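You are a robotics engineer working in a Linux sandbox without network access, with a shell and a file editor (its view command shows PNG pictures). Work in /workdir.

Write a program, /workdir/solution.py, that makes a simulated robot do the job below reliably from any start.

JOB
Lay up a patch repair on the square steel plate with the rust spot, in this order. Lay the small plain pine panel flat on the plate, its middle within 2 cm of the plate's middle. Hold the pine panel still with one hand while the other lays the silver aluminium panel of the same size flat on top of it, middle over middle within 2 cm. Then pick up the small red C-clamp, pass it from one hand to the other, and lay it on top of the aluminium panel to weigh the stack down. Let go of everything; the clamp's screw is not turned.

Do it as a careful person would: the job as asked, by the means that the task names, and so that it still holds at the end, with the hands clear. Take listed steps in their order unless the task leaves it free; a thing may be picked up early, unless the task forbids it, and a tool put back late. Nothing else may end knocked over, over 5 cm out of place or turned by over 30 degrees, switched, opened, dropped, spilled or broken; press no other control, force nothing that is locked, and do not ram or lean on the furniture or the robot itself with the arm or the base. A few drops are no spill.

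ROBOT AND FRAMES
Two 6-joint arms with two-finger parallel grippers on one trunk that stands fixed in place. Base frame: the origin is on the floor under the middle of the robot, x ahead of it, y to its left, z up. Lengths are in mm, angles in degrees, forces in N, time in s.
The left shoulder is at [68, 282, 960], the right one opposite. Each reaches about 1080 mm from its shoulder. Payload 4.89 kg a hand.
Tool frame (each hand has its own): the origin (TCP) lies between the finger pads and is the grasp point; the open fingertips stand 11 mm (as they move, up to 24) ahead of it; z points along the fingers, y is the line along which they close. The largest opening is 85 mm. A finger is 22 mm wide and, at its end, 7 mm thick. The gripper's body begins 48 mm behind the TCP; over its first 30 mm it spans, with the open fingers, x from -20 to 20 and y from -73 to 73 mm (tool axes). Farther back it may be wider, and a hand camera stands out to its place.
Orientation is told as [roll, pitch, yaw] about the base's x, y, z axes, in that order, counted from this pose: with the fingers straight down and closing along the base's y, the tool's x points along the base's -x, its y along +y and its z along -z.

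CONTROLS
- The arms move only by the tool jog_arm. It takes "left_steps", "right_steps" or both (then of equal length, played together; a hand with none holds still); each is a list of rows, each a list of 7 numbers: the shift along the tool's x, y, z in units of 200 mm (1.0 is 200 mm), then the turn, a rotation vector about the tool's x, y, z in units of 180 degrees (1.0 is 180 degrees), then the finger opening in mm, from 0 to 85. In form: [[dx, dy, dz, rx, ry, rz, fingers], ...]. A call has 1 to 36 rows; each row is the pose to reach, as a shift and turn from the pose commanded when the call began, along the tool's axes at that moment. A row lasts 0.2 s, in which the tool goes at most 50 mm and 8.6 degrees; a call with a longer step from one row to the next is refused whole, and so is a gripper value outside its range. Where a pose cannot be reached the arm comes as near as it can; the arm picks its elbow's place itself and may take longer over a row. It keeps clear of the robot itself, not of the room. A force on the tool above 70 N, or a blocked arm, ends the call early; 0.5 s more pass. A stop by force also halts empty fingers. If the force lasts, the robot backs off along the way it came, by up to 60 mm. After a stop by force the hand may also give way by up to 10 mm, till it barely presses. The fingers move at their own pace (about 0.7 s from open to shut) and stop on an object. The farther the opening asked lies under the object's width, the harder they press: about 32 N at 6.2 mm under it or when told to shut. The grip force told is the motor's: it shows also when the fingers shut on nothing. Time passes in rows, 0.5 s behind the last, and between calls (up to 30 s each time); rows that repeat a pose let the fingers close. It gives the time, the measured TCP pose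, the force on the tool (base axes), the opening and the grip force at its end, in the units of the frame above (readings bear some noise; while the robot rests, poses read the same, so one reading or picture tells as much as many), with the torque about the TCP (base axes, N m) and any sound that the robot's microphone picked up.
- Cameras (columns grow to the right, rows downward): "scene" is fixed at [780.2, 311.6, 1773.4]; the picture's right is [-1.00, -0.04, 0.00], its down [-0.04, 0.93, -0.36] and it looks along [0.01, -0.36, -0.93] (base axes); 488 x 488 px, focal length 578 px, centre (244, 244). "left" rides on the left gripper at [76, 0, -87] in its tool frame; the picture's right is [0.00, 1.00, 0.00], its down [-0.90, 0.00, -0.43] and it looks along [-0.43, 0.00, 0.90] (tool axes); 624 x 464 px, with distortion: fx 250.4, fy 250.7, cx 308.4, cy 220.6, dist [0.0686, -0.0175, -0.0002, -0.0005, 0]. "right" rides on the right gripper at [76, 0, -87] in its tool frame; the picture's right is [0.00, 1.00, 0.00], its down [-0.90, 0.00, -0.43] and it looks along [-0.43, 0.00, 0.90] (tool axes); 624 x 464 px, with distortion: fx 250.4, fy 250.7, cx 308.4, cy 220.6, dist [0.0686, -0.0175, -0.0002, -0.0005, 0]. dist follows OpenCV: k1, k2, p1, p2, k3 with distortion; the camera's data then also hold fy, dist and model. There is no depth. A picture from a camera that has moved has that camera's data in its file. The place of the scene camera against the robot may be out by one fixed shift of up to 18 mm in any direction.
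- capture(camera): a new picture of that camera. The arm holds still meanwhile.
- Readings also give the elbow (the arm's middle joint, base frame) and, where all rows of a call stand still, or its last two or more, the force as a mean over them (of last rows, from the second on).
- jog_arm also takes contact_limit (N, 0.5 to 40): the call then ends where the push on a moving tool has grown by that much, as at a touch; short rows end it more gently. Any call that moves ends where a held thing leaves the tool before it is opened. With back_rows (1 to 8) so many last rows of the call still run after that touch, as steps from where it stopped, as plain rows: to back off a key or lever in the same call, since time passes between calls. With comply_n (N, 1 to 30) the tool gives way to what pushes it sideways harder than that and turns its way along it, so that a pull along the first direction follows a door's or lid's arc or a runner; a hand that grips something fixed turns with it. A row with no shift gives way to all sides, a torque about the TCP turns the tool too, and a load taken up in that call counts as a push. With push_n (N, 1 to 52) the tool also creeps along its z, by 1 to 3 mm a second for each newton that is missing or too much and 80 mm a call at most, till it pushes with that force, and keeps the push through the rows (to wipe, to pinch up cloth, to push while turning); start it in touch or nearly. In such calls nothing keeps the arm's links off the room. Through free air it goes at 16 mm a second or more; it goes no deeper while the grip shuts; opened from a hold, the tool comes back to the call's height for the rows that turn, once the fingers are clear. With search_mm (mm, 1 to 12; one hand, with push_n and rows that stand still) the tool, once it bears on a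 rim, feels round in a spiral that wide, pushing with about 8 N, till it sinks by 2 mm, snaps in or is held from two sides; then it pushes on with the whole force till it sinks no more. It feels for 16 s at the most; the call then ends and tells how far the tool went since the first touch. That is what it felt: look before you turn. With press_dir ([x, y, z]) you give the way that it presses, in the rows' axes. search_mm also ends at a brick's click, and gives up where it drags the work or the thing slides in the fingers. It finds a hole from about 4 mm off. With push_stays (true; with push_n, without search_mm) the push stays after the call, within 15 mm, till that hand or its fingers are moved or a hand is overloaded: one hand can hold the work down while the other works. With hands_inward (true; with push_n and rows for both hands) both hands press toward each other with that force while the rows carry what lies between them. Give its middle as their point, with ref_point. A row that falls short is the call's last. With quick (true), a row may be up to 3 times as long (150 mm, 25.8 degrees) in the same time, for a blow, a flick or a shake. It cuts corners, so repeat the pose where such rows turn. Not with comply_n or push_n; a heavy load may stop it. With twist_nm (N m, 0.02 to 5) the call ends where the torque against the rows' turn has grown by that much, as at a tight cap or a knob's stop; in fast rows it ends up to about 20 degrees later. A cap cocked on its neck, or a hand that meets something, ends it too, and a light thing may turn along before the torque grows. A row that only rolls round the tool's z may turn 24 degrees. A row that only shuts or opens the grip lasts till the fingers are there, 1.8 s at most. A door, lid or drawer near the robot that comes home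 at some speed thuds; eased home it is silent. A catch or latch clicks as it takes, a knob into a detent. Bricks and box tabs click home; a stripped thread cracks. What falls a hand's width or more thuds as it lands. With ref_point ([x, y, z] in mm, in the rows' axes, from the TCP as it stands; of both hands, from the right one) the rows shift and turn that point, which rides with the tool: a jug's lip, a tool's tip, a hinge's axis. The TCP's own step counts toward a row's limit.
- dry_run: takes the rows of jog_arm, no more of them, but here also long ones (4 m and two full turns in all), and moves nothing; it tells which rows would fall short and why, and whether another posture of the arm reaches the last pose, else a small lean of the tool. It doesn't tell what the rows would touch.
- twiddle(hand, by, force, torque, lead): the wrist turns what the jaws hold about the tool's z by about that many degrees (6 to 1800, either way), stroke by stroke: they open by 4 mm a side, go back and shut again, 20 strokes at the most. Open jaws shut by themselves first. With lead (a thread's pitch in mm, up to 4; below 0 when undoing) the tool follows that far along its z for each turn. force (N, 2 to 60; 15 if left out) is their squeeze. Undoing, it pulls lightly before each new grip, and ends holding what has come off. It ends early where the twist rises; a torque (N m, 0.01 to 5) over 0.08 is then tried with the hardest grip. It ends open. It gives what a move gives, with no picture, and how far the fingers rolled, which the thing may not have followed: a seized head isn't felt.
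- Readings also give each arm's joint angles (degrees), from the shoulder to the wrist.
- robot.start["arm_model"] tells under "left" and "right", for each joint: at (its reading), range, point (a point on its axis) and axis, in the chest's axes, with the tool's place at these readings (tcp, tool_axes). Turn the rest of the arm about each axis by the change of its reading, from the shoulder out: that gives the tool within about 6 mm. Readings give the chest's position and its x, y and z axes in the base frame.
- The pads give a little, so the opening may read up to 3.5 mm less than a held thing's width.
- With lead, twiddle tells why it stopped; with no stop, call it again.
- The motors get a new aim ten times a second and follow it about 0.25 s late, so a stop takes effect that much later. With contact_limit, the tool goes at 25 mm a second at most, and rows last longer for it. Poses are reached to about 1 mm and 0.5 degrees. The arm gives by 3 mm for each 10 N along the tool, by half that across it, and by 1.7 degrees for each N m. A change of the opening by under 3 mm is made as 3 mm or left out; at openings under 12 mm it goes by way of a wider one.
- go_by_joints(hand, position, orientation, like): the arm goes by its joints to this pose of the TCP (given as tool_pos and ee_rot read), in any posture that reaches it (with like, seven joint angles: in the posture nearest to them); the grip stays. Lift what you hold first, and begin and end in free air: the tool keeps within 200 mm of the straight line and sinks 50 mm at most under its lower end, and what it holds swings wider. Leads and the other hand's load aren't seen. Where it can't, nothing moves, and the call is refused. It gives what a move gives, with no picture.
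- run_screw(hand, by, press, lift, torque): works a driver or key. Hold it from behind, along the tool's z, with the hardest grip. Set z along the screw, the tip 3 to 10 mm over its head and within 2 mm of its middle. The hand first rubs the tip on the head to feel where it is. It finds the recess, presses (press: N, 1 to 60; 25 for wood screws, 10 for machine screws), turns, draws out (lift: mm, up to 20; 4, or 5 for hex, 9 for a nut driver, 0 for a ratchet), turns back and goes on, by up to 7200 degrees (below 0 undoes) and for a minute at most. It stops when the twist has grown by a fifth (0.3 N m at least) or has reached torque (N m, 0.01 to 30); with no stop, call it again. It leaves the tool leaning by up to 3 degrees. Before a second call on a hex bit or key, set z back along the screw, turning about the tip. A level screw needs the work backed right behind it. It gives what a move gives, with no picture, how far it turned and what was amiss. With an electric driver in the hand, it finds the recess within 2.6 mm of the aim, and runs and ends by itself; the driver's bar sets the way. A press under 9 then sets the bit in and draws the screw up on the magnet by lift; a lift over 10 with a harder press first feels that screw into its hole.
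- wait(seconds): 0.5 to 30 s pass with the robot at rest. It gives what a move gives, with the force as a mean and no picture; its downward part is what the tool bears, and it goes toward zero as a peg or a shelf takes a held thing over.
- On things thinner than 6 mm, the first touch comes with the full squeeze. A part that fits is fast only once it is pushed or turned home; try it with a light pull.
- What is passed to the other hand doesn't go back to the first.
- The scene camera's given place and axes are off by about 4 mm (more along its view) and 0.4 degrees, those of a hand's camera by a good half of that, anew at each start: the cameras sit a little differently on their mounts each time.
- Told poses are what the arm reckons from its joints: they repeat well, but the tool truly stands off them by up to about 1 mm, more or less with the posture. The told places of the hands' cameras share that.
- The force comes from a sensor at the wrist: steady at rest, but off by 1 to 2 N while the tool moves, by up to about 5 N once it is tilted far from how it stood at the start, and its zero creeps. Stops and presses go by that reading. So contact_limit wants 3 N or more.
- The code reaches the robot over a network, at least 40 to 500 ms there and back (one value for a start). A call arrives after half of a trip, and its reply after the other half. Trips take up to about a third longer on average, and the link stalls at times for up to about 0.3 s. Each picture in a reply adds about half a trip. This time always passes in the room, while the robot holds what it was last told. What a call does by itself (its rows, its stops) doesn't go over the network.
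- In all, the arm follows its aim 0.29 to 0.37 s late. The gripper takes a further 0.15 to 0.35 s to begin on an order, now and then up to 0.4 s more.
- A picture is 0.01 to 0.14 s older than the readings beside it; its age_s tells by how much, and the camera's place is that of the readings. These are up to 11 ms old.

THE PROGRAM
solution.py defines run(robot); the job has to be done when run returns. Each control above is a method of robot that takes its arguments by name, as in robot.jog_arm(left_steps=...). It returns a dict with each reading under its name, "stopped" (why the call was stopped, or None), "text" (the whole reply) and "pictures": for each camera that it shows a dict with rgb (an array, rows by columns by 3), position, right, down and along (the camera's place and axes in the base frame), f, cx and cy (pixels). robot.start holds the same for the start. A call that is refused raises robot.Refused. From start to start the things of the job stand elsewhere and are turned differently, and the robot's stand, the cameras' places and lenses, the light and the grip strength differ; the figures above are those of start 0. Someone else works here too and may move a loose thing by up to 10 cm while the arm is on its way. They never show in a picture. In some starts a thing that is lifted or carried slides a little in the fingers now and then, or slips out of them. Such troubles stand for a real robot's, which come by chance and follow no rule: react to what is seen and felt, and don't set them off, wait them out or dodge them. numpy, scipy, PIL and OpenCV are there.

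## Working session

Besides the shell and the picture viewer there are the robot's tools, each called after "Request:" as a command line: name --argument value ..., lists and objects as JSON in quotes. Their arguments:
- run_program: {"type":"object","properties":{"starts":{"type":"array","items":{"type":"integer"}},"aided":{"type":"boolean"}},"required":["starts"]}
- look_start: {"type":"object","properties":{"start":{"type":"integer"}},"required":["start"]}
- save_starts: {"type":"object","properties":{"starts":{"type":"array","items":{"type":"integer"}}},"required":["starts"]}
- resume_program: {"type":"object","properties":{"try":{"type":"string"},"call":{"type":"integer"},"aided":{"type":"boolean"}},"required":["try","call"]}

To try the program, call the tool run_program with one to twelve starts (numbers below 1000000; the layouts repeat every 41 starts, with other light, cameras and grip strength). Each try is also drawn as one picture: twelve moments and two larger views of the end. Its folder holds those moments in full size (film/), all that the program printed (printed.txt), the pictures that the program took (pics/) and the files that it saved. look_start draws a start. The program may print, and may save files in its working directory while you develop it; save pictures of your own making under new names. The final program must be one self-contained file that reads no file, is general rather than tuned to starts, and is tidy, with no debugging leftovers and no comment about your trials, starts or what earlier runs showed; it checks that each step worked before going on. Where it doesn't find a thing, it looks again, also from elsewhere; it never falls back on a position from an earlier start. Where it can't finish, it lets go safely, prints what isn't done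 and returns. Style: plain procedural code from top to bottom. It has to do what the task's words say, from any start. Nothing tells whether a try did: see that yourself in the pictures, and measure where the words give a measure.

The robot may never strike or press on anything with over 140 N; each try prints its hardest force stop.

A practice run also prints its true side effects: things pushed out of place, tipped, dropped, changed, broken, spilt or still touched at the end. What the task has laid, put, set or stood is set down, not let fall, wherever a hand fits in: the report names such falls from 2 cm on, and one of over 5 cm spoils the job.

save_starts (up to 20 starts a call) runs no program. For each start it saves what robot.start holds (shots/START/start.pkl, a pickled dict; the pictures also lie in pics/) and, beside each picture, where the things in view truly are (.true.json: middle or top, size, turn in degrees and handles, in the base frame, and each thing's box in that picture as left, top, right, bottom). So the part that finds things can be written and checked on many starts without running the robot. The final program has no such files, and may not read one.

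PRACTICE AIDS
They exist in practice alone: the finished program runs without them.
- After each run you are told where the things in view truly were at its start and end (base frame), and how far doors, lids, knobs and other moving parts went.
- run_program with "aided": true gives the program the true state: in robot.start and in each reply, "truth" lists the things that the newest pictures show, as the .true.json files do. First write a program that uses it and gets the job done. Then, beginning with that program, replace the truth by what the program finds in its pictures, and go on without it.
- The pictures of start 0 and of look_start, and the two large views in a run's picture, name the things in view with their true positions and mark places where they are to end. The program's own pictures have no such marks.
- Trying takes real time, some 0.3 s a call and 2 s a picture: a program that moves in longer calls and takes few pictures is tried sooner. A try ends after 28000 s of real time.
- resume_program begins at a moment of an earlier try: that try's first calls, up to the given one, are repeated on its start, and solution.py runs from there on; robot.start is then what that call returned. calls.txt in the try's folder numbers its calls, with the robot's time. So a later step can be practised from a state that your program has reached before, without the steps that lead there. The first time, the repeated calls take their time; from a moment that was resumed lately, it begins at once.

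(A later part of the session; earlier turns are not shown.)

Request:
run_program --starts '[138,141,149,155,151,162,128,134]' --aided true

```text
start 138: the program ran to its end; ended at 394 s after 184 calls; force stops 0; side effects: none; picture: runs/024_start138/film.png
truly, at the start (base frame, mm): pine cleat middle [674.0, -36.0, 820.0], turned 0.0 degrees; hitch plate middle [1014.0, -71.0, 816.0], turned 115.0 degrees; aluminium spacer middle [714.0, -317.0, 820.0], turned 0.0 degrees; C-clamp middle [849.0, -20.0, 818.0], turned -156.0 degrees; pipe coupling middle [775.0, 330.0, 832.0], turned -107.0 degrees; drill battery A middle [975.0, -520.0, 838.0], turned -90.0 degrees; screw assortment box middle [905.0, 124.0, 855.0], turned 8.0 degrees; drill battery B middle [975.0, -615.0, 838.0], turned -90.0 degrees
truly, at the end (base frame, mm): pine cleat middle [1012.0, -68.0, 832.0], turned 52.0 degrees; hitch plate middle [1014.0, -71.0, 816.0], turned 115.0 degrees; aluminium spacer middle [1025.0, -76.0, 852.0], turned 52.0 degrees; C-clamp middle [1025.0, -70.0, 870.0], turned 142.0 degrees; pipe coupling middle [775.0, 330.0, 832.0], turned -107.0 degrees; quench tray middle [775.0, 635.0, 832.0], turned 8.0 degrees; shade cloth roll middle [885.0, 580.0, 1023.0], turned 5.0 degrees
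truly, parts that move: grinding wheel turns from 0 (shut) to 360 (open) degrees: 0 at the start, 0 to 0 on the way, 0 at the end; soldering station switch turns from 0 (shut) to 50 (open) degrees: -0 at the start, -0 to -0 on the way, -0 at the end
92:pine slipped out of right. 171:aluminium slipped out of right. 218:something was in left's way. 389:The stack is laid up. | cpu 55 pics 58

start 141: the program ran to its end; ended at 238 s after 112 calls; force stops 0; side effects: none; picture: runs/024_start141/film.png
truly, at the start (base frame, mm): pine cleat middle [790.0, -263.0, 820.0], turned 0.0 degrees; hitch plate middle [912.0, -12.0, 816.0], turned -131.0 degrees; aluminium spacer middle [873.0, -170.0, 820.0], turned 0.0 degrees; C-clamp middle [729.0, 45.0, 818.0], turned -1.0 degrees
truly, at the end (base frame, mm): pine cleat middle [910.0, -11.0, 832.0], turned -139.0 degrees; hitch plate middle [912.0, -12.0, 816.0], turned -131.0 degrees; aluminium spacer middle [917.0, -21.0, 852.0], turned 42.0 degrees; C-clamp middle [919.0, -15.0, 870.0], turned 132.0 degrees; pipe coupling middle [825.0, 380.0, 832.0], turned -107.0 degrees
truly, parts that move: soldering station switch turns from 0 (shut) to 50 (open) degrees: -0 at the start, -0 to -0 on the way, -0 at the end
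232:The stack is laid up. | cpu 38 pics 35

start 149: the program ran to its end; ended at 281 s after 137 calls; force stops 0; side effects: none; picture: runs/024_start149/film.png
truly, at the start (base frame, mm): pine cleat middle [777.0, -447.0, 820.0], turned 0.0 degrees; hitch plate middle [973.0, -76.0, 816.0], turned -86.0 degrees; aluminium spacer middle [831.0, -223.0, 820.0], turned 0.0 degrees; C-clamp middle [822.0, 86.0, 818.0], turned -167.0 degrees; pipe coupling middle [825.0, 330.0, 832.0], turned -107.0 degrees; screw assortment box middle [955.0, 124.0, 855.0], turned 8.0 degrees
truly, at the end (base frame, mm): pine cleat middle [971.0, -78.0, 832.0], turned 62.0 degrees; hitch plate middle [973.0, -76.0, 816.0], turned -86.0 degrees; aluminium spacer middle [983.0, -83.0, 852.0], turned 62.0 degrees; C-clamp middle [980.0, -79.0, 870.0], turned 152.0 degrees; pipe coupling middle [825.0, 330.0, 832.0], turned -107.0 degrees
truly, parts that move: grinding wheel turns from 0 (shut) to 360 (open) degrees: 0 at the start, 0 to 0 on the way, 0 at the end; soldering station switch turns from 0 (shut) to 50 (open) degrees: -0 at the start, -0 to -0 on the way, -0 at the end
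167:aside clamp 275:The stack is laid up. | cpu 35 pics 41

start 155: the program ran to its end; ended at 282 s after 133 calls; force stops 0; side effects: none; picture: runs/024_start155/film.png
truly, at the start (base frame, mm): pine cleat middle [733.0, -236.0, 820.0], turned 0.0 degrees; hitch plate middle [1007.0, -47.0, 816.0], turned -164.0 degrees; aluminium spacer middle [769.0, -95.0, 820.0], turned 0.0 degrees; C-clamp middle [820.0, 116.0, 818.0], turned 153.0 degrees; pipe coupling middle [825.0, 330.0, 832.0], turned -107.0 degrees
truly, at the end (base frame, mm): pine cleat middle [1004.0, -46.0, 832.0], turned 63.0 degrees; hitch plate middle [1007.0, -47.0, 816.0], turned -164.0 degrees; aluminium spacer middle [1018.0, -52.0, 852.0], turned 63.0 degrees; C-clamp middle [1021.0, -54.0, 870.0], turned -29.0 degrees; pipe coupling middle [825.0, 330.0, 832.0], turned -107.0 degrees
truly, parts that move: grinding wheel turns from 0 (shut) to 360 (open) degrees: 0 at the start, 0 to 0 on the way, 0 at the end; soldering station switch turns from 0 (shut) to 50 (open) degrees: -0 at the start, -0 to -0 on the way, -0 at the end
125:aluminium moved as came. 277:The stack is laid up. | cpu 44 pics 42

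start 151: the program ran to its end; ended at 291 s after 132 calls; force stops 0; side effects: none; picture: runs/024_start151/film.png
truly, at the start (base frame, mm): pine cleat middle [854.0, -153.0, 820.0], turned 0.0 degrees; hitch plate middle [700.0, -21.0, 816.0], turned -10.0 degrees; aluminium spacer middle [832.0, -276.0, 820.0], turned 0.0 degrees; C-clamp middle [779.0, 299.0, 818.0], turned -92.0 degrees; pipe coupling middle [775.0, 380.0, 832.0], turned -107.0 degrees; screw assortment box middle [905.0, 174.0, 855.0], turned 8.0 degrees
truly, at the end (base frame, mm): pine cleat middle [700.0, -21.0, 832.0], turned 0.0 degrees; hitch plate middle [700.0, -21.0, 816.0], turned -10.0 degrees; aluminium spacer middle [712.0, -22.0, 852.0], turned 180.0 degrees; C-clamp middle [718.0, -19.0, 870.0], turned 89.0 degrees; pipe coupling middle [775.0, 380.0, 832.0], turned -107.0 degrees; shade cloth roll middle [885.0, 630.0, 1023.0], turned 5.0 degrees
truly, parts that move: grinding wheel turns from 0 (shut) to 360 (open) degrees: 0 at the start, 0 to 0 on the way, 0 at the end; soldering station switch turns from 0 (shut) to 50 (open) degrees: -0 at the start, -0 to -0 on the way, -0 at the end; grey stone grinder switch turns from 0 (shut) to 50 (open) degrees: -0 at the start, -0 to -0 on the way, -0 at the end
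117:something was in right's way. 286:The stack is laid up. | cpu 37 pics 42

start 162: the program ran to its end; ended at 295 s after 156 calls; force stops 0; side effects: none; picture: runs/024_start162/film.png
truly, at the start (base frame, mm): pine cleat middle [760.0, -398.0, 820.0], turned 0.0 degrees; hitch plate middle [739.0, -189.0, 816.0], turned -38.0 degrees; aluminium spacer middle [877.0, -379.0, 820.0], turned 0.0 degrees; C-clamp middle [689.0, 95.0, 818.0], turned -128.0 degrees; pipe coupling middle [775.0, 330.0, 832.0], turned -107.0 degrees; screw assortment box middle [905.0, 124.0, 855.0], turned 8.0 degrees
truly, at the end (base frame, mm): pine cleat middle [740.0, -189.0, 832.0], turned 30.0 degrees; hitch plate middle [739.0, -189.0, 816.0], turned -38.0 degrees; aluminium spacer middle [752.0, -182.0, 852.0], turned -150.0 degrees; C-clamp middle [755.0, -176.0, 870.0], turned 120.0 degrees; pipe coupling middle [775.0, 330.0, 832.0], turned -107.0 degrees; shade cloth roll middle [885.0, 580.0, 1023.0], turned 5.0 degrees
truly, parts that move: grinding wheel turns from 0 (shut) to 360 (open) degrees: 0 at the start, 0 to 0 on the way, 0 at the end; soldering station switch turns from 0 (shut) to 50 (open) degrees: -0 at the start, -0 to -0 on the way, -0 at the end
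78:pine slipped out of right. 150:aluminium slipped out of right. 291:The stack is laid up. | cpu 39 pics 49

start 128: the program ran to its end; ended at 215 s after 114 calls; force stops 0; side effects: none; picture: runs/024_start128/film.png
truly, at the start (base frame, mm): pine cleat middle [873.0, -198.0, 820.0], turned 0.0 degrees; hitch plate middle [1029.0, -84.0, 816.0], turned 94.0 degrees; aluminium spacer middle [743.0, -411.0, 820.0], turned 0.0 degrees; C-clamp middle [801.0, 202.0, 818.0], turned 0.0 degrees
truly, at the end (base frame, mm): pine cleat middle [1025.0, -81.0, 832.0], turned 54.0 degrees; hitch plate middle [1029.0, -84.0, 816.0], turned 94.0 degrees; aluminium spacer middle [1035.0, -90.0, 852.0], turned 53.0 degrees; C-clamp middle [1035.0, -84.0, 870.0], turned 143.0 degrees; pipe coupling middle [825.0, 330.0, 832.0], turned -107.0 degrees
truly, parts that move: grinding wheel turns from 0 (shut) to 360 (open) degrees: 0 at the start, 0 to 0 on the way, 0 at the end; soldering station switch turns from 0 (shut) to 50 (open) degrees: -0 at the start, -0 to -0 on the way, -0 at the end
210:The stack is laid up. | cpu 30 pics 35

start 134: the program ran to its end; ended at 366 s after 169 calls; force stops 0; side effects: none; picture: runs/024_start134/film.png
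truly, at the start (base frame, mm): pine cleat middle [690.0, 71.0, 820.0], turned 0.0 degrees; hitch plate middle [1024.0, 33.0, 816.0], turned -30.0 degrees; aluminium spacer middle [731.0, -255.0, 820.0], turned 0.0 degrees; C-clamp middle [701.0, 249.0, 818.0], turned -151.0 degrees; pipe coupling middle [775.0, 430.0, 832.0], turned -107.0 degrees; screw assortment box middle [905.0, 224.0, 855.0], turned 8.0 degrees
truly, at the end (base frame, mm): pine cleat middle [1020.0, 37.0, 832.0], turned 42.0 degrees; hitch plate middle [1024.0, 33.0, 816.0], turned -30.0 degrees; aluminium spacer middle [1033.0, 28.0, 852.0], turned 42.0 degrees; C-clamp middle [1034.0, 34.0, 870.0], turned 132.0 degrees; pipe coupling middle [775.0, 430.0, 832.0], turned -107.0 degrees
truly, parts that move: soldering station switch turns from 0 (shut) to 50 (open) degrees: -0 at the start, -0 to -0 on the way, -0 at the end; grinding wheel turns from 0 (shut) to 360 (open) degrees: 0 at the start, 0 to 0 on the way, 0 at the end
136:aluminium moved as came. 199:left doesn't hold pine. 360:The stack is laid up. | cpu 41 pics 51
```

```bash
cd /workdir && cat dev_hooks.py | head -120; cat lg.sh; for s in 138 141 149 155 128 134; do echo == $s; grep -n -i "press\|dF\|blocked" runs/024_start$s/dev.txt | head -12; done
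```

```text
# ---- dev hooks
import pickle, time, traceback, builtins
np.set_printoptions(precision=1, suppress=True, linewidth=170)
_N = {'hitch plate': PLATE, 'pine cleat': PINE, 'aluminium spacer': ALU, 'C-clamp': CLAMP}
_T, _LOG, _CALLS, _TXT, _BRIEF = {}, [], [], [], []
def _p(*a): _TXT.append(' '.join(map(str, a)))
def print(*a):
    _p(*a); _BRIEF.append('%d:' % S.reading['t'] + ' '.join(map(str, a)).replace('Trouble: ', '').replace('the ', '').replace(' panel', '').replace(' hand', ''))
class _R:
    def __init__(s, r): s.r, s.start, s.Refused = r, r.start, r.Refused
    def __getattr__(s, k):
        def f(**a):
            out = getattr(s.r, k)(**a)
            _CALLS.append((k, len(_LOG), {x: y for x, y in a.items() if 'steps' not in x}, out.get('text') if k != 'capture' else ''))
            if k == 'capture':
                _T.clear()
                for t in out.get('truth', []):
                    if t['name'] in _N: _T[_N[t['name']]] = t
                _LOG.append(dict(cam=a['camera'], pic=out['pictures'][a['camera']], truth=dict(_T), all=out.get('truth', []), tools={h: tool_pose(h) for h in SIDE}, call=len(_CALLS), t=S.reading['t'],
                                 gaps={h: finger_gap(h) for h in SIDE}, held=dict(S.held), things=dict(S.things), mount=dict(S.mount), laid=list(S.laid), calls=[]))
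            elif out.get('stopped') and 'as much as was asked' not in str(out['stopped']): (_p if 'left the tool' in str(out['stopped']) else print)('   STOP call', len(_CALLS), 't', round(out['t']), str(out['stopped'])[11:85])
            if 'sound' in out.get('text', '').lower() or 'thud' in out.get('text', '').lower(): _p('   SOUND', out['text'][-100:])
            return out
        return f
def _err(n, F):
    t = _T.get(n)
    if t is None: return ''
    p = {PLATE: 90, CLAMP: 360}.get(n, 180)
    return 'err %s yaw %.1f tilt %s/%.0f' % (F[:3, 3] - t['centre'], (azimuth(F[:3, 0]) - t['yaw'] + p / 2) % p - p / 2, t['tilt'], np.degrees(np.arccos(min(1, F[2, 2]))))
_DEPTH = [0]
def _wrap(name, show, quiet=False):
    f = globals()[name]
    def g(*a, **k):
        t0 = time.process_time(); _DEPTH[0] += quiet
        try: r = f(*a, **k)
        finally: _DEPTH[0] -= quiet
        if not _DEPTH[0]: show(r, time.process_time() - t0, *a, **k)
        return r
    globals()[name] = g
def _desc(T): return '(az %d tilt %d at %s)' % (azimuth(T[:3, 2]) if T[2, 2] > -.999 else azimuth(-T[:3, 0]), np.degrees(np.arccos(-T[2, 2].clip(-1, 1))) * (-1 if T[2, 0] > .01 else 1), T[:3, 3].round())
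def _fit(r, dt, view, name, guess, shift, spin, axes=(0, 1, 2)):
    _LOG[-1]['calls'].append((name, guess, shift, spin, axes))
    _p('  #%d %s %s %s fit %.2f sh %.2f moved %.1f/%.1f' % (len(_LOG) - 1, _LOG[-1]['cam'], 'SEAT' if shift == 8 else 'fit%d' % shift, name[:5], r[1], r[2], norm(r[0][:3, 3] - guess[:3, 3]), angle_between(r[0], guess)), _err(name, r[0]),
          ('| before %.2f %s' % (match(view, name, guess[None], 1)[0][0], _err(name, guess))) if shift == 8 else '')
def _meas(r, dt, view, name, guess):
    _LOG[-1]['calls'].append((name, guess, 24, 12, (0, 1, 2)))
    _p('  #%d %s measure %s q %.2f moved %.1f' % (len(_LOG) - 1, _LOG[-1]['cam'], name[:5], r[0], norm(r[1][:3, 3] - guess[:3, 3])), _err(name, r[1]))
_wrap('fit_pose', _fit); _wrap('measure', _meas, True)
_wrap('candidates', lambda r, dt, v, n: _p('  #%d %s candidates %s %d %.1fs' % (len(_LOG) - 1, _LOG[-1]['cam'], n[:5], len(r), dt), *[_err(n, F) for F in r[:1]]), True)
for _n in ('plan_pine', 'plan_clamp'): _wrap(_n, lambda r, dt, *a, _n=_n: _p(_n, 'cost %.1f %.0fs' % (r[0], dt)))
_wrap('mount_error', lambda r, dt, *a: _p('mount', r))
_wrap('come_in', lambda r, dt, h, tool, s: _p('  in', h, _desc(tool), 'off', tool_pose(h)[:3, 3] - tool[:3, 3], 't', round(S.reading['t']), 'call', len(_CALLS)))
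_wrap('take_hold', lambda r, dt, h, n, *a: _p('  closed', h, n[:5], finger_gap(h), S.reading[h + '_grasp_force'], np.array(S.reading[h + '_force'])))
_wrap('press_on', lambda r, dt, f, hd: _p('  pressed', tool_pose('left')[:3, 3] - (r[0] @ hd)[:3, 3], 'dF %.1f' % (S.reading['left_force'][2] - r[1])))
_lg, _jg, _pa = let_go, jog, put_aside
def let_go(h, o):
    if S.held[h] and S.held[h][0] in S.things: _p('  release', h, _desc(tool_pose(h)), carried(h)[:3, 3] - S.things[S.held[h][0]][:3, 3], np.array(S.reading[h + '_force']), 'other', np.array(S.reading[OTHER[h] + '_force']), 'call', len(_CALLS))
    _lg(h, o)
def jog(h, poses, **k):
    if S.held[h] and len(poses) > 4:
        top = max((T @ inv(S.held[h][1]))[2, 3] for T in poses) - BENCH - 10
        if top > 95: (print if top > 120 else _p)('   HIGH carry', h, round(top))
    return _jg(h, poses, **k)
def put_aside(n):
    print('aside', n[:5]); _pa(n)
_run = run
def run(robot):
    try: _run(_R(robot))
    except Exception: print(traceback.format_exc()[-450:])
    builtins.print(*_BRIEF, '| cpu', round(time.process_time()), 'pics', len(_LOG))
    open('dev.txt', 'w').write('\n'.join(_TXT) + '\n')
    pickle.dump(dict(log=_LOG, calls=_CALLS, clutter=np.argwhere(S.clutter == 0).astype(np.int16)), open('log.pkl', 'wb'))
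#!/bin/bash
# lg.sh run from to : compact log
sed -n "${2:-1},${3:-999}p" /workdir/runs/$1/dev.txt | sed -e 's/ tilt 0\/0//g; s/  */ /g; s/\[ /[/g; s/ \]/]/g; s/ sh 1.00//; s/the commanded pose is now the measured one//' | cut -c1-150
== 138
68:  pressed [-0.3  0.5 -2.3] dF 9.1
== 141
28:  pressed [-0.5 -0.6 -2.7] dF 11.0
== 149
28:  pressed [ 0.1  0.  -2.7] dF 10.9
== 155
38:  pressed [ 0.7  0.4 -1.7] dF 8.8
== 128
28:  pressed [ 0.1  0.1 -2.1] dF 10.3
== 134
38:  pressed [ 0.3 -0.4  5.2] dF -0.1
53:  pressed [-0.6  0.3 -2.4] dF 10.5
```

```bash
cd /workdir && ./lg.sh 024_start134 30 60; echo; ./lg.sh 024_start138 50 72
```

```text
 #24 right candidates alumi 4 4.1s err [1.3 -0.6 0.] yaw -0.8
 #25 right measure alumi q 1.60 moved 0.2 err [1.4 -0.5 0.] yaw -0.8
 #26 right fit12 alumi fit 0.59 moved 1.4/0.4 err [2.8 -0.4 0.] yaw -0.4 
 in right (az 2 tilt 50 at [781. -208. 833.]) off [-0.3 -0.1 0.7] t 173 call 75
 #27 right fit6 alumi fit 0.53 sh 0.75 moved 0.9/0.0 err [2.2 -0.7 0.2] yaw -0.4 
 closed right alumi 56.1 37.3 [-1. 0.2 1.8]
 #28 left fit12 pine fit 0.61 sh 0.58 moved 2.1/1.3 err [0.3 -1.5 0.] yaw 0.7 
 in left (az -19 tilt 47 at [1028. 90. 869.]) off [-0.7 0. -0.4] t 190 call 83
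 pressed [0.3 -0.4 5.2] dF -0.1
Trouble: the left hand doesn't hold the pine panel.
 #29 right SEAT alumi fit 0.58 sh 0.63 moved 0.8/0.6 err [1.3 -0.3 1.3] yaw -0.0 tilt 0/1 | before 0.58 err [1.2 -0.4 0.6] yaw -0.0
 #30 right SEAT alumi fit 0.46 sh 0.50 moved 0.9/0.8 err [1.5 -1. 1.1] yaw -0.0 tilt 0/1 | before 0.48 err [1.4 -1.1 0.2] yaw -0.0
 release right (az 40 tilt 50 at [786. -92. 834.]) [-0.4 -0.4 0.] [-0.1 -0.5 -2.9] other [0.2 0.2 0.1] call 94
 #31 right measure steel q 1.34 moved 0.5 err [1.4 -2. 0.] yaw -0.3
 #32 right measure alumi q 1.62 moved 0.6 err [0.9 -1.6 0.] yaw -0.4
 #33 right measure pine q 1.34 moved 2.0 err [2.4 -1.5 0.] yaw -0.2
 #34 left measure clamp q 1.41 moved 0.0 err [-1.3 -1.8 0.] yaw 0.7
 #35 right fit12 alumi fit 0.67 moved 1.8/0.0 err [-0.9 -2. 0.] yaw -0.4 
 in right (az 39 tilt -49 at [775. -100. 833.]) off [0.6 -0.4 -0.1] t 249 call 110
 #36 right fit6 alumi fit 0.77 sh 0.99 moved 2.5/0.0 err [0.2 -1.4 -2.5] yaw -0.4 
 closed right alumi 56.1 36.4 [-0.7 -0.4 0.3]
 #37 left fit12 pine fit 0.61 moved 1.9/0.2 err [0.8 -0.6 0.] yaw -0.0 
 in left (az -30 tilt 52 at [1003. 70. 867.]) off [0.1 -0.3 -0.3] t 265 call 118
 pressed [-0.6 0.3 -2.4] dF 10.5
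 #38 right SEAT alumi fit 0.71 sh 0.82 moved 0.3/0.0 err [0.1 -2.3 -2.] yaw 0.0 | before 0.73 err [0.1 -2.3 -2.3] yaw 0.0
 #39 right SEAT alumi fit 0.71 sh 0.80 moved 1.7/0.6 err [0.2 -1.6 -0.9] yaw 0.0 | before 0.67 err [0.2 -1.6 -2.7] yaw 0.0
 release right (az 39 tilt -50 at [1012. 3. 865.]) [-0.1 0.3 -0.2] [-0.2 -0.3 -0.3] other [0.7 0.6 7.6] call 126
 #40 right measure steel q 1.33 moved 0.6 err [0.8 -1.9 0.] yaw -0.6
 #41 right measure alumi q 1.32 moved 3.6 err [2.4 -1.4 0.] yaw -0.1
plan_clamp cost 1.3 0s
 #42 left fit12 clamp fit 0.62 moved 1.0/0.0 err [-1.1 -2.7 0.] yaw 0.7 

 in right (az 8 tilt 40 at [721. -305. 834.]) off [0.3 0.5 -0.3] t 198 call 92
 #34 right fit6 alumi fit 0.60 sh 0.77 moved 0.6/0.4 err [0.9 0.9 -0.5] yaw 0.6 
 closed right alumi 56.1 19.1 [-1.9 -1.7 1.3]
 #35 left fit12 pine fit 0.62 moved 0.4/0.7 err [1.2 1.1 0.] yaw 0.5 
Trouble: something was in the left hand's way.
 #36 right SEAT alumi fit 0.58 sh 0.64 moved 4.9/2.3 err [0.4 0.9 -0.7] yaw -0.1 tilt 2/2 | before 0.22 err [0.4 0.9 4.1] yaw -0.1 tilt 2/0
 #37 right SEAT alumi fit 0.65 sh 0.64 moved 0.1/0.2 err [0.3 0.9 -0.2] yaw -0.0 | before 0.68 err [0.3 0.9 -0.1] yaw -0.0
 release right (az 50 tilt 42 at [838. -334. 839.]) [0.5 -0.2 0.4] [-0.4 -0.2 -2.3] other [-0.2 -0.3 0.1] call 108
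 #38 right measure steel q 1.38 moved 0.5 err [0.7 1. 0.] yaw 0.2
 #39 right measure alumi q 1.61 moved 0.6 err [0.6 1.2 0.] yaw -0.3
 #40 right measure pine q 1.45 moved 0.2 err [0.7 1. 0.] yaw -0.3
 #41 right measure clamp q 1.42 moved 0.2 err [0.3 1.1 0.] yaw 0.5
 #42 right fit12 alumi fit 0.71 moved 1.4/0.2 err [-0.8 0.9 0.] yaw -0.1 
 in right (az 49 tilt -39 at [830. -343. 834.]) off [0.9 0.2 0.6] t 265 call 123
 #43 right fit6 alumi fit 0.77 sh 0.99 moved 1.8/0.0 err [-0.5 1.4 -1.8] yaw -0.1 
 closed right alumi 56.1 18.7 [-0.2 1. 0.3]
 #44 left fit12 pine fit 0.61 moved 0.5/0.7 err [1.2 0.8 0.] yaw 0.5 
 in left (az -29 tilt 53 at [988. -36. 867.]) off [-0.3 0.2 0.8] t 282 call 131
 pressed [-0.3 0.5 -2.3] dF 9.1
 #45 right SEAT alumi fit 0.68 sh 0.79 moved 0.4/0.0 err [-0.3 0.6 -1.3] yaw -0.4 | before 0.70 err [-0.3 0.6 -1.6] yaw -0.4
 #46 right SEAT alumi fit 0.67 sh 0.80 moved 0.5/0.8 err [-0.1 0.4 -1.5] yaw -0.4 tilt 0/1 | before 0.69 err [-0.1 0.4 -2.] yaw -0.4
 release right (az 50 tilt -40 at [1009. -101. 866.]) [0.8 -0.3 -0.3] [-0.1 -0.3 -0.5] other [-1.6 -0.8 10.2] call 139
 #47 right measure steel q 1.37 moved 0.5 err [0.2 1. 0.] yaw 0.2
```

```bash
cd /workdir && cat src/a_head.py src/b_cam.py
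```

```text
"""Lay up a patch: pine panel on the plate, aluminium panel on the held pine, clamp on top.

Poses are 4 x 4 matrices in the base frame, lengths are in mm and angles in degrees.
"""
from contextlib import suppress
from functools import lru_cache
from itertools import product, takewhile
from types import SimpleNamespace

import cv2
import numpy as np
from numpy.linalg import inv, norm
from scipy.ndimage import distance_transform_edt
from scipy.optimize import linprog
from scipy.spatial import cKDTree
from scipy.spatial.distance import cdist
from scipy.spatial.transform import Rotation

BENCH = 810.0
UP = np.array([0.0, 0.0, 1.0])
SIDE = {"left": -1.0, "right": 1.0}
OTHER = {"left": "right", "right": "left"}

ORDER = PLATE, PINE, ALU, CLAMP = "steel plate", "pine panel", "aluminium panel", "clamp"
SIZE = {PLATE: (140, 140, 12), PINE: (90, 56, 20), ALU: (90, 56, 20), CLAMP: (56, 95, 16)}
# Each thing as boxes (middle, size) in its own frame; of the clamp, the three red bars.
PARTS = {name: [((0, 0, 0), size)] for name, size in SIZE.items()}
PARTS[CLAMP] = [((-23.5, 12.7, 0), (9, 60, 16)), ((-5.5, 43, 0), (36, 9, 16)),
                ((-5.5, -18, 0), (36, 9, 16))]
BEVEL = {PLATE: (1.7, 1.7, 0), PINE: 0, ALU: 0, CLAMP: 0.7}

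# What the program knows at the moment; run() fills it.
S = SimpleNamespace()


class Failed(Exception):
    """A step that didn't work; the text says why."""


# ---------------------------------------------------------------- geometry

def unit(vector):
    return vector / norm(vector)


def heading(angle):
    return np.array([np.cos(np.radians(angle)), np.sin(np.radians(angle)), 0.0])


def pose(position, rotation=np.eye(3)):
    result = np.eye(4)
    result[:3, :3], result[:3, 3] = rotation, position
    return result


def turn(axes, angles):
    return Rotation.from_euler(axes, angles, degrees=True).as_matrix()


def shifted(frame, shift):
    return pose(frame[:3, 3] + shift, frame[:3, :3])


def apply(frame, points):
    return np.asarray(points, float) @ frame[:3, :3].T + frame[:3, 3]


def azimuth(vector):
    return np.degrees(np.arctan2(vector[1], vector[0]))


def angle_between(a, b):
    return np.degrees(Rotation.from_matrix(a[:3, :3].T @ b[:3, :3]).magnitude())


@lru_cache(maxsize=4096)
def pointing(direction, tilt, roll=0):
    """Tool axes with the fingers leaning by tilt towards direction, the camera behind them."""
    return turn("ZYZ", [direction, 180 - tilt, roll])


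# ---------------------------------------------------------------- the robot's shape

UPPER_ARM, FOREARM, WRIST_SIDE, WRIST_LINK, TOOL_LENGTH = 425.0, 392.0, 134.0, 100.0, 242.0
FINGER_BALLS = 12


def tip_length(gap):
    """How far the fingertips stand ahead of the TCP at this opening."""
    return np.sqrt(57.5 ** 2 - (gap / 2 - 5.5) ** 2) - 33


def cross(a, b):
    return np.array([a[1] * b[2] - a[2] * b[1], a[2] * b[0] - a[0] * b[2],
                     a[0] * b[1] - a[1] * b[0]])


def posture(hand, tool):
    """Where the arm's links lie for this pose of the tool, elbow up."""
    side, along = SIDE[hand], tool[:3, 2]
    wrist = tool[:3, 3] - TOOL_LENGTH * along
    x, y, _ = wrist - S.shoulder[hand]
    swing = np.arctan2(y, x) - side * np.arcsin(min(1, WRIST_SIDE / np.hypot(x, y)))
    ahead = heading(np.degrees(swing))
    inward = side * cross(UP, ahead)
    link = unit(side * cross(along, inward))
    bend = wrist - WRIST_LINK * link
    out, up = (bend - S.shoulder[hand]) @ ahead, bend[2] - S.shoulder[hand][2]
    stretch = np.hypot(out, up)
    lean = np.arctan2(out, up) - np.arccos(
        min(1, (stretch ** 2 + UPPER_ARM ** 2 - FOREARM ** 2) / (2 * stretch * UPPER_ARM)))
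    elbow = S.shoulder[hand] + UPPER_ARM * (ahead * np.sin(lean) + UP * np.cos(lean))
    roll = np.degrees(np.arctan2(side * along @ cross(tool[:3, 0], link), -link @ tool[:3, 0]))
    reachable = 250 < stretch < 813 and abs(roll) < 168 and -0.78 < along @ inward < 0.96
    return SimpleNamespace(wrist=wrist, link=link, bend=bend, inward=inward, elbow=elbow,
                           stretch=stretch, roll=roll, reachable=reachable)


@lru_cache(maxsize=None)
def gripper_balls(gap):
    """The gripper with its camera as balls (x, y, z, radius) in the tool frame, fingers first."""
    tip, y = tip_length(gap), gap / 2
    balls = [(7 * i, j * (y + out), tip - back, radius) for i, j in product((-1, 1), repeat=2)
             for out, back, radius in ((3.5, 4, 4.5), (5.5, 13, 5.5), (7, 24, 6.5))]
    for i, j in product((-1, 1), repeat=2):
        balls += [(7 * i, j * (y + 7), tip - 35, 7), (7 * i, j * (y + 18), tip - 45, 7)]
        outer = np.linspace((y + 26, tip - 50), (57 + gap / 9, -67 - 0.28 * gap), 5)
        balls += [(8 * i, j * a, b, 7.5) for a, b in outer]
        balls += [(13 * i, j * (y + 7), tip - 45, 7.5), (13 * i, j * (y / 2 + 12), -50, 7.5)]
    for j in (-1, 1):
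        balls += [(0, 12 * j, -70, 22), (0, 17 * j, -86, 27)]
        balls += [(-48, 6 * j, z, 12) for z in (-93, -107, -121)]
    balls += [(0, 0, z, 39) for z in np.linspace(-98, -272, 8)]
    balls += [(83, 0, -101, 23), (52, 0, -116, 12)]
    return np.array(balls, float)


def placed(balls, frame):
    return np.column_stack([apply(frame, balls[:, :3]), balls[:, 3]])


def arm_balls(hand, tool, gap):
    """Gripper, wrist and forearm as balls (x, y, z, radius) in the base frame."""
    arm, gripper = posture(hand, tool), gripper_balls(round(gap))
    forearm = arm.bend - 127 * arm.inward
    ends = ((arm.wrist + 10 * arm.link, arm.bend - 26 * arm.link, 5),
            (arm.bend + 20 * arm.inward, forearm - 26 * arm.inward, 6), (forearm, arm.elbow, 11))
    links = [a + (b - a) * (np.arange(n) / (n - 1))[:, None] for a, b, n in ends]
    middles = np.vstack([apply(tool, gripper[:, :3])] + links)
    radii = np.concatenate([gripper[:, 3], np.full(20, 42.0), (52, 62)])
    return np.column_stack([middles, radii])


def gap_between(a, b):
    return (cdist(a[:, :3], b[:, :3]) - a[:, 3:] - b[:, 3]).min()


# ---------------------------------------------------------------- moving

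def tool_pose(hand):
    rotation = turn("xyz", S.reading[hand + "_ee_rot"]) @ np.diag([-1.0, 1, -1])
    return pose(S.reading[hand + "_tool_pos"], rotation)


def finger_gap(hand):
    return S.reading[hand + "_finger_gap"]


def line(hand, start, goal, step):
    """Poses along a straight line, with the last joint turning the way that its limits allow."""
    rolls = posture(hand, start).roll, posture(hand, goal).roll
    count = int(max(norm(goal[:3, 3] - start[:3, 3]) / step, angle_between(start, goal) / 7)) + 1
    while True:
        poses = []
        for t in np.arange(1, count + 1) / count:
            between = start + t * (goal - start)
            z = between[:3, 2] = unit(between[:3, 2])
            roll = np.radians(rolls[0] + t * (rolls[1] - rolls[0]))
            x = Rotation.from_rotvec(SIDE[hand] * roll * z).apply(-posture(hand, between).link)
            poses.append(pose(between[:3, 3], np.column_stack([x, cross(z, x), z])))
        worst = max(angle_between(a, b) for a, b in zip([start] + poses, poses))
        if worst <= 8 or count > 200:
            return poses
        count += 1 + count // 6


def jog(hand, poses, **options):
    """Runs the hand through the poses. Tells whether it came to the end without a stop."""
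    while poses:
        rows = []
        for goal in takewhile(lambda goal: angle_between(S.aim[hand], goal) < 150, poses[:36]):
            step = inv(S.aim[hand]) @ goal
            spin = Rotation.from_matrix(step[:3, :3]).as_rotvec() / np.pi
            rows.append([*map(float, step[:3, 3] / 200), *map(float, spin), S.opening[hand]])
        S.reading = S.robot.jog_arm(**{hand + "_steps": rows}, **options)
        there, poses = tool_pose(hand), poses[len(rows):]
        off = max(norm(there[:3, 3] - goal[:3, 3]), 2 * angle_between(there, goal))
        S.aim[hand] = goal if off < 1.3 else there
        if S.reading["stopped"] or off > 8:
            return False
    return True


def move(hand, goal, step=20, **options):
    return jog(hand, line(hand, S.aim[hand], goal, step), **options)


def set_fingers(hand, opening):
    S.opening[hand] = opening
    jog(hand, [S.aim[hand]] * 2)
    return finger_gap(hand)


# ---------------------------------------------------------------- cameras

def view_of(picture, shift=np.zeros(3)):
    """A picture with its camera's pose (x right, y down, z along), lens and colour maps.

    The colours are brightness, warmth (wood against metal) and yellowness (pine against bench).
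    """
    axes = np.column_stack([picture["right"], picture["down"], picture["along"]])
    rgb = np.asarray(picture["rgb"], np.uint8)
    mix = np.array([[0.12, 0.12, 0.12], [0.7, 0, -0.7], [-1.1, 2.1, -1]], np.float32)
    colours = np.log(rgb.astype(np.float32) + 12) @ mix.T
    colours[..., 2] -= np.median(colours[..., 2][rgb.max(axis=2) > 0.4 * rgb.max()])
    return SimpleNamespace(rgb=rgb, colours=colours, clear=np.ones(rgb.shape[:2], np.float32),
                           frame=pose(picture["position"] + shift, axes),
                           focal=np.array([picture["f"], picture.get("fy", picture["f"])]),
                           middle=np.array([picture["cx"], picture["cy"]]) - 0.5,
                           radial=[float(k) for k in picture.get("dist", (0, 0))[:2]])


def project(view, points):
    """Pixels (column, row) of points in the base frame; far outside for those out of sight."""
    local = (points - view.frame[:3, 3]).astype(np.float32) @ view.frame[:3, :3].astype(np.float32)
    ray = local[..., :2] / np.maximum(local[..., 2:], 1e-3)
    r2 = np.minimum(ray[..., :1] ** 2 + ray[..., 1:] ** 2, 3)
    ray *= 1 + r2 * (view.radial[0] + r2 * view.radial[1])
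    return np.clip(view.middle + view.focal * ray, -999, 9999).astype(np.float32)


def sample(image, pixels):
    """The image's values at a two-dimensional array of pixels, zero outside."""
    return cv2.remap(image, pixels, None, cv2.INTER_LINEAR)


def blurred(image, sigma):
    return cv2.GaussianBlur(image, (0, 0), sigma)


def hide(view, balls):
    """Marks the pixels that these balls cover."""
    depths = (balls[:, :3] - view.frame[:3, 3]) @ view.frame[:3, 2]
    for pixel, depth, radius in zip(project(view, balls[:, :3]), depths, balls[:, 3]):
        if depth > radius + 15:
            size = round(view.focal[0] * radius / depth) + 2
            cv2.circle(view.clear, [round(float(p)) for p in pixel], size, 0, -1)


def hide_box(view, frame, size):
    corners = np.array(list(product((-1, 0, 1), repeat=3))) * (np.array(size) / 2 + 1)
    cv2.fillConvexPoly(view.clear, cv2.convexHull(project(view, apply(frame, corners))).astype(int), 0)


def stereo_points(first, others):
    """Points on what the first view shows sharply, at the depth where the other views agree best."""
    def details(view):
        logs = np.log(view.rgb.astype(np.float32) + 25)
        return np.dstack([blurred(logs, 0.9) - blurred(logs, 3.5), view.clear])

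    def energy(image, sigma=2):
        return blurred((image[..., :3] ** 2).sum(axis=2), sigma)

    columns, rows = np.meshgrid(np.arange(-1.1, 1.1, 0.006), np.arange(-0.82, 0.8, 0.006))
    rays = np.dstack([columns, rows, np.ones_like(rows)]) @ first.frame[:3, :3].T
    eye, nearness = first.frame[:3, 3], np.linspace(1 / 1000, 1 / 175, 64)
    own = sample(details(first), project(first, eye + rays))
    strength, costs = energy(own), np.zeros((len(nearness), *rows.shape), np.float32)
    for other in others:
        image = details(other)
        for cost, near in zip(costs, nearness):
            seen = sample(image, project(other, eye + rays / near))
            misfit = energy(seen - own) / (strength + energy(seen) + 0.0005)
            cost += np.where(seen[..., 3] > 0.99, np.minimum(misfit, 1), 0.4) / len(others)
    best = costs[1:-1].argmin(axis=0) + 1
    before, least, after = [np.take_along_axis(costs, best[None] + k, 0)[0] for k in (-1, 0, 1)]
    rival = np.where(abs(np.arange(len(nearness))[:, None, None] - best) > 3, costs, 1).min(axis=0)
    good = (own[..., 3] > 0.99) & (least < np.minimum(0.3, rival - 0.12))
    good &= (strength > 0.0006) & (energy(own, 1) > 0.6 * strength)
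    best = best + np.clip((before - after) / (2 * (before + after - 2 * least) + 1e-6), -0.5, 0.5)
    cells = np.column_stack([*np.nonzero(good), 4 * best[good]])
    good[good] = cKDTree(cells).query_ball_point(cells, 6, return_length=True) >= 14
    return eye + rays[good] / np.interp(best[good], range(len(nearness)), nearness)[:, None]
```

```bash
cd /workdir && cat calls.py; python calls.py 024_start134 82 86 420; echo; python calls.py 024_start138 97 102 420
```

```text
import pickle,sys,re
d=pickle.load(open(f'runs/{sys.argv[1]}/log.pkl','rb'))
for k in range(int(sys.argv[2]),int(sys.argv[3])+1):
    c=d['calls'][k-1]; print(k,c[0],c[2],re.sub(r'\s+',' ',c[3] or '')[:int(sys.argv[4]) if len(sys.argv)>4 else 400])
82 jog_arm {} t: 186.0 left_tool_pos: [993.0, 102.3, 932.2] left_ee_rot: [46.9, -0.4, -109.2] left_force: [1.1, 0.2, -1.9] left_wrist_torque: [-0.09, -0.18, -0.1] left_finger_gap: 0.0 left_grasp_force: 25.8 left_joint angles: [9.1, 59.6, 0.0, 52.9, 158.9, 82.4, -96.7] left_elbow: [420.9, 355.0, 1175.0] right_tool_pos: [907.9, -85.5, 902.5] right_ee_rot: [-0.2, -50.1, 39.2] right_force: [-0.6, -0.1, -3.0] right_wrist_torque: [0.01,
83 jog_arm {'contact_limit': 6} t: 189.8 left_tool_pos: [1027.4, 90.4, 868.2] left_ee_rot: [46.9, -0.3, -109.2] left_force: [1.2, -0.4, -2.1] left_wrist_torque: [-0.03, -0.16, -0.03] left_finger_gap: 0.0 left_grasp_force: 25.7 left_joint angles: [9.6, 70.4, 0.0, 40.8, 157.6, 82.8, -96.4] left_elbow: [454.0, 347.0, 1102.9] right_tool_pos: [907.8, -85.4, 902.7] right_ee_rot: [-0.2, -50.2, 39.2] right_force: [-0.6, -0.2, -3.2] right_wrist_torque: [0.0
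84 jog_arm {'contact_limit': 4} t: 193.4 left_tool_pos: [1028.4, 90.0, 868.8] left_ee_rot: [47.7, -0.2, -109.2] left_force: [0.7, -0.1, -2.2] left_wrist_torque: [-0.07, -0.23, -0.05] left_finger_gap: 0.0 left_grasp_force: 25.9 left_joint angles: [9.5, 70.8, 0.0, 40.6, 158.6, 82.8, -96.3] left_elbow: [455.2, 347.0, 1099.9] right_tool_pos: [906.8, -85.5, 903.9] right_ee_rot: [-0.3, -50.2, 39.2] right_force: [-0.7, -0.5, -3.8] right_wrist_torque: [0.1
85 jog_arm {} t: 195.3 left_tool_pos: [1028.5, 90.1, 868.9] left_ee_rot: [47.7, -0.2, -109.2] left_force: [1.3, 0.0, -1.7] left_wrist_torque: [-0.06, -0.12, -0.08] left_finger_gap: 0.0 left_grasp_force: 25.2 left_joint angles: [9.5, 70.8, 0.0, 40.6, 158.6, 82.8, -96.3] left_elbow: [455.2, 347.0, 1099.9] right_tool_pos: [906.5, -85.2, 902.2] right_ee_rot: [0.8, -50.2, 38.9] right_force: [-0.6, -0.3, -3.3] right_wrist_torque: [0.07,
86 jog_arm {} t: 196.6 left_tool_pos: [1028.5, 90.1, 868.9] left_ee_rot: [47.7, -0.2, -109.2] left_force: [1.3, -0.1, -2.2] left_mean force: [0.95, -0.06, -2.21] left_wrist_torque: [-0.07, -0.17, -0.06] left_finger_gap: 0.0 left_grasp_force: 25.3 left_joint angles: [9.5, 70.8, 0.0, 40.6, 158.6, 82.8, -96.3] left_elbow: [455.2, 347.0, 1099.9] right_tool_pos: [907.1, -84.8, 901.8] right_ee_rot: [0.8, -50.2, 38.9] right_force: [-1.2,

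97 jog_arm {} t: 210.5 left_tool_pos: [960.4, -10.2, 923.7] left_ee_rot: [-53.0, 0.1, 69.7] left_force: [-2.7, -0.6, 0.0] left_wrist_torque: [-0.1, -0.26, 0.21] left_finger_gap: 0.0 left_grasp_force: 16.4 left_joint angles: [17.2, 62.8, 0.0, 51.9, 167.7, 87.5, 88.2] left_elbow: [419.3, 301.0, 1154.2] right_tool_pos: [920.3, -251.7, 903.9] right_ee_rot: [-0.1, -40.0, 50.0] right_force: [-0.8, -0.3, -3.0] right_wrist_torque: [0.01, 
98 capture {'camera': 'left'} 
99 jog_arm {} t: 212.1 left_tool_pos: [960.6, -8.4, 927.0] left_ee_rot: [-53.0, 0.1, 70.2] left_force: [-1.2, -1.1, 0.0] left_wrist_torque: [-0.06, -0.15, 0.2] left_finger_gap: 0.0 left_grasp_force: 16.2 left_joint angles: [17.2, 62.6, 0.0, 52.0, 167.6, 87.9, 88.5] left_elbow: [418.0, 301.9, 1155.9] right_tool_pos: [920.3, -251.5, 903.8] right_ee_rot: [-0.1, -40.0, 50.0] right_force: [-0.6, -0.2, -2.9] right_wrist_torque: [-0.01, 
100 jog_arm {'contact_limit': 6} t: 216.0 left_tool_pos: [998.3, -22.5, 882.0] left_ee_rot: [-53.9, 0.0, 70.2] left_force: [-2.1, -1.1, 0.7] left_wrist_torque: [-0.05, -0.12, 0.22] left_finger_gap: 0.0 left_grasp_force: 16.4 left_joint angles: [17.3, 73.5, 0.0, 37.2, 164.5, 87.9, 88.6] left_elbow: [447.0, 292.0, 1081.0] right_tool_pos: [919.0, -251.9, 905.0] right_ee_rot: [-0.2, -40.1, 50.0] right_force: [-0.6, -0.2, -3.0] right_wrist_torque: [-0.01
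101 jog_arm {} t: 218.1 left_tool_pos: [960.9, -8.7, 926.6] left_ee_rot: [-53.0, 0.1, 70.2] left_force: [-1.5, -0.9, -0.3] left_wrist_torque: [-0.08, -0.2, 0.18] left_finger_gap: 0.0 left_grasp_force: 16.2 left_joint angles: [17.2, 62.6, 0.0, 51.9, 167.6, 87.9, 88.5] left_elbow: [418.0, 302.0, 1155.1] right_tool_pos: [920.4, -251.6, 903.6] right_ee_rot: [-0.1, -40.0, 50.0] right_force: [-0.5, -0.2, -3.0] right_wrist_torque: [0.01, 
102 jog_arm {} t: 223.1 left_tool_pos: [487.8, 426.9, 1060.1] left_ee_rot: [0.1, -0.5, 0.2] left_force: [-0.4, -0.4, 0.0] left_wrist_torque: [0.08, -0.05, -0.01] left_finger_gap: 0.0 left_grasp_force: 16.4 left_joint angles: [-19.2, -10.9, 0.0, 112.1, 101.7, 89.9, -19.0] left_elbow: [-14.0, 387.0, 1377.0] right_tool_pos: [920.4, -251.5, 903.6] right_ee_rot: [-0.1, -40.0, 50.0] right_force: [-0.4, 0.0, -3.3] right_wrist_torque: [-0.
```

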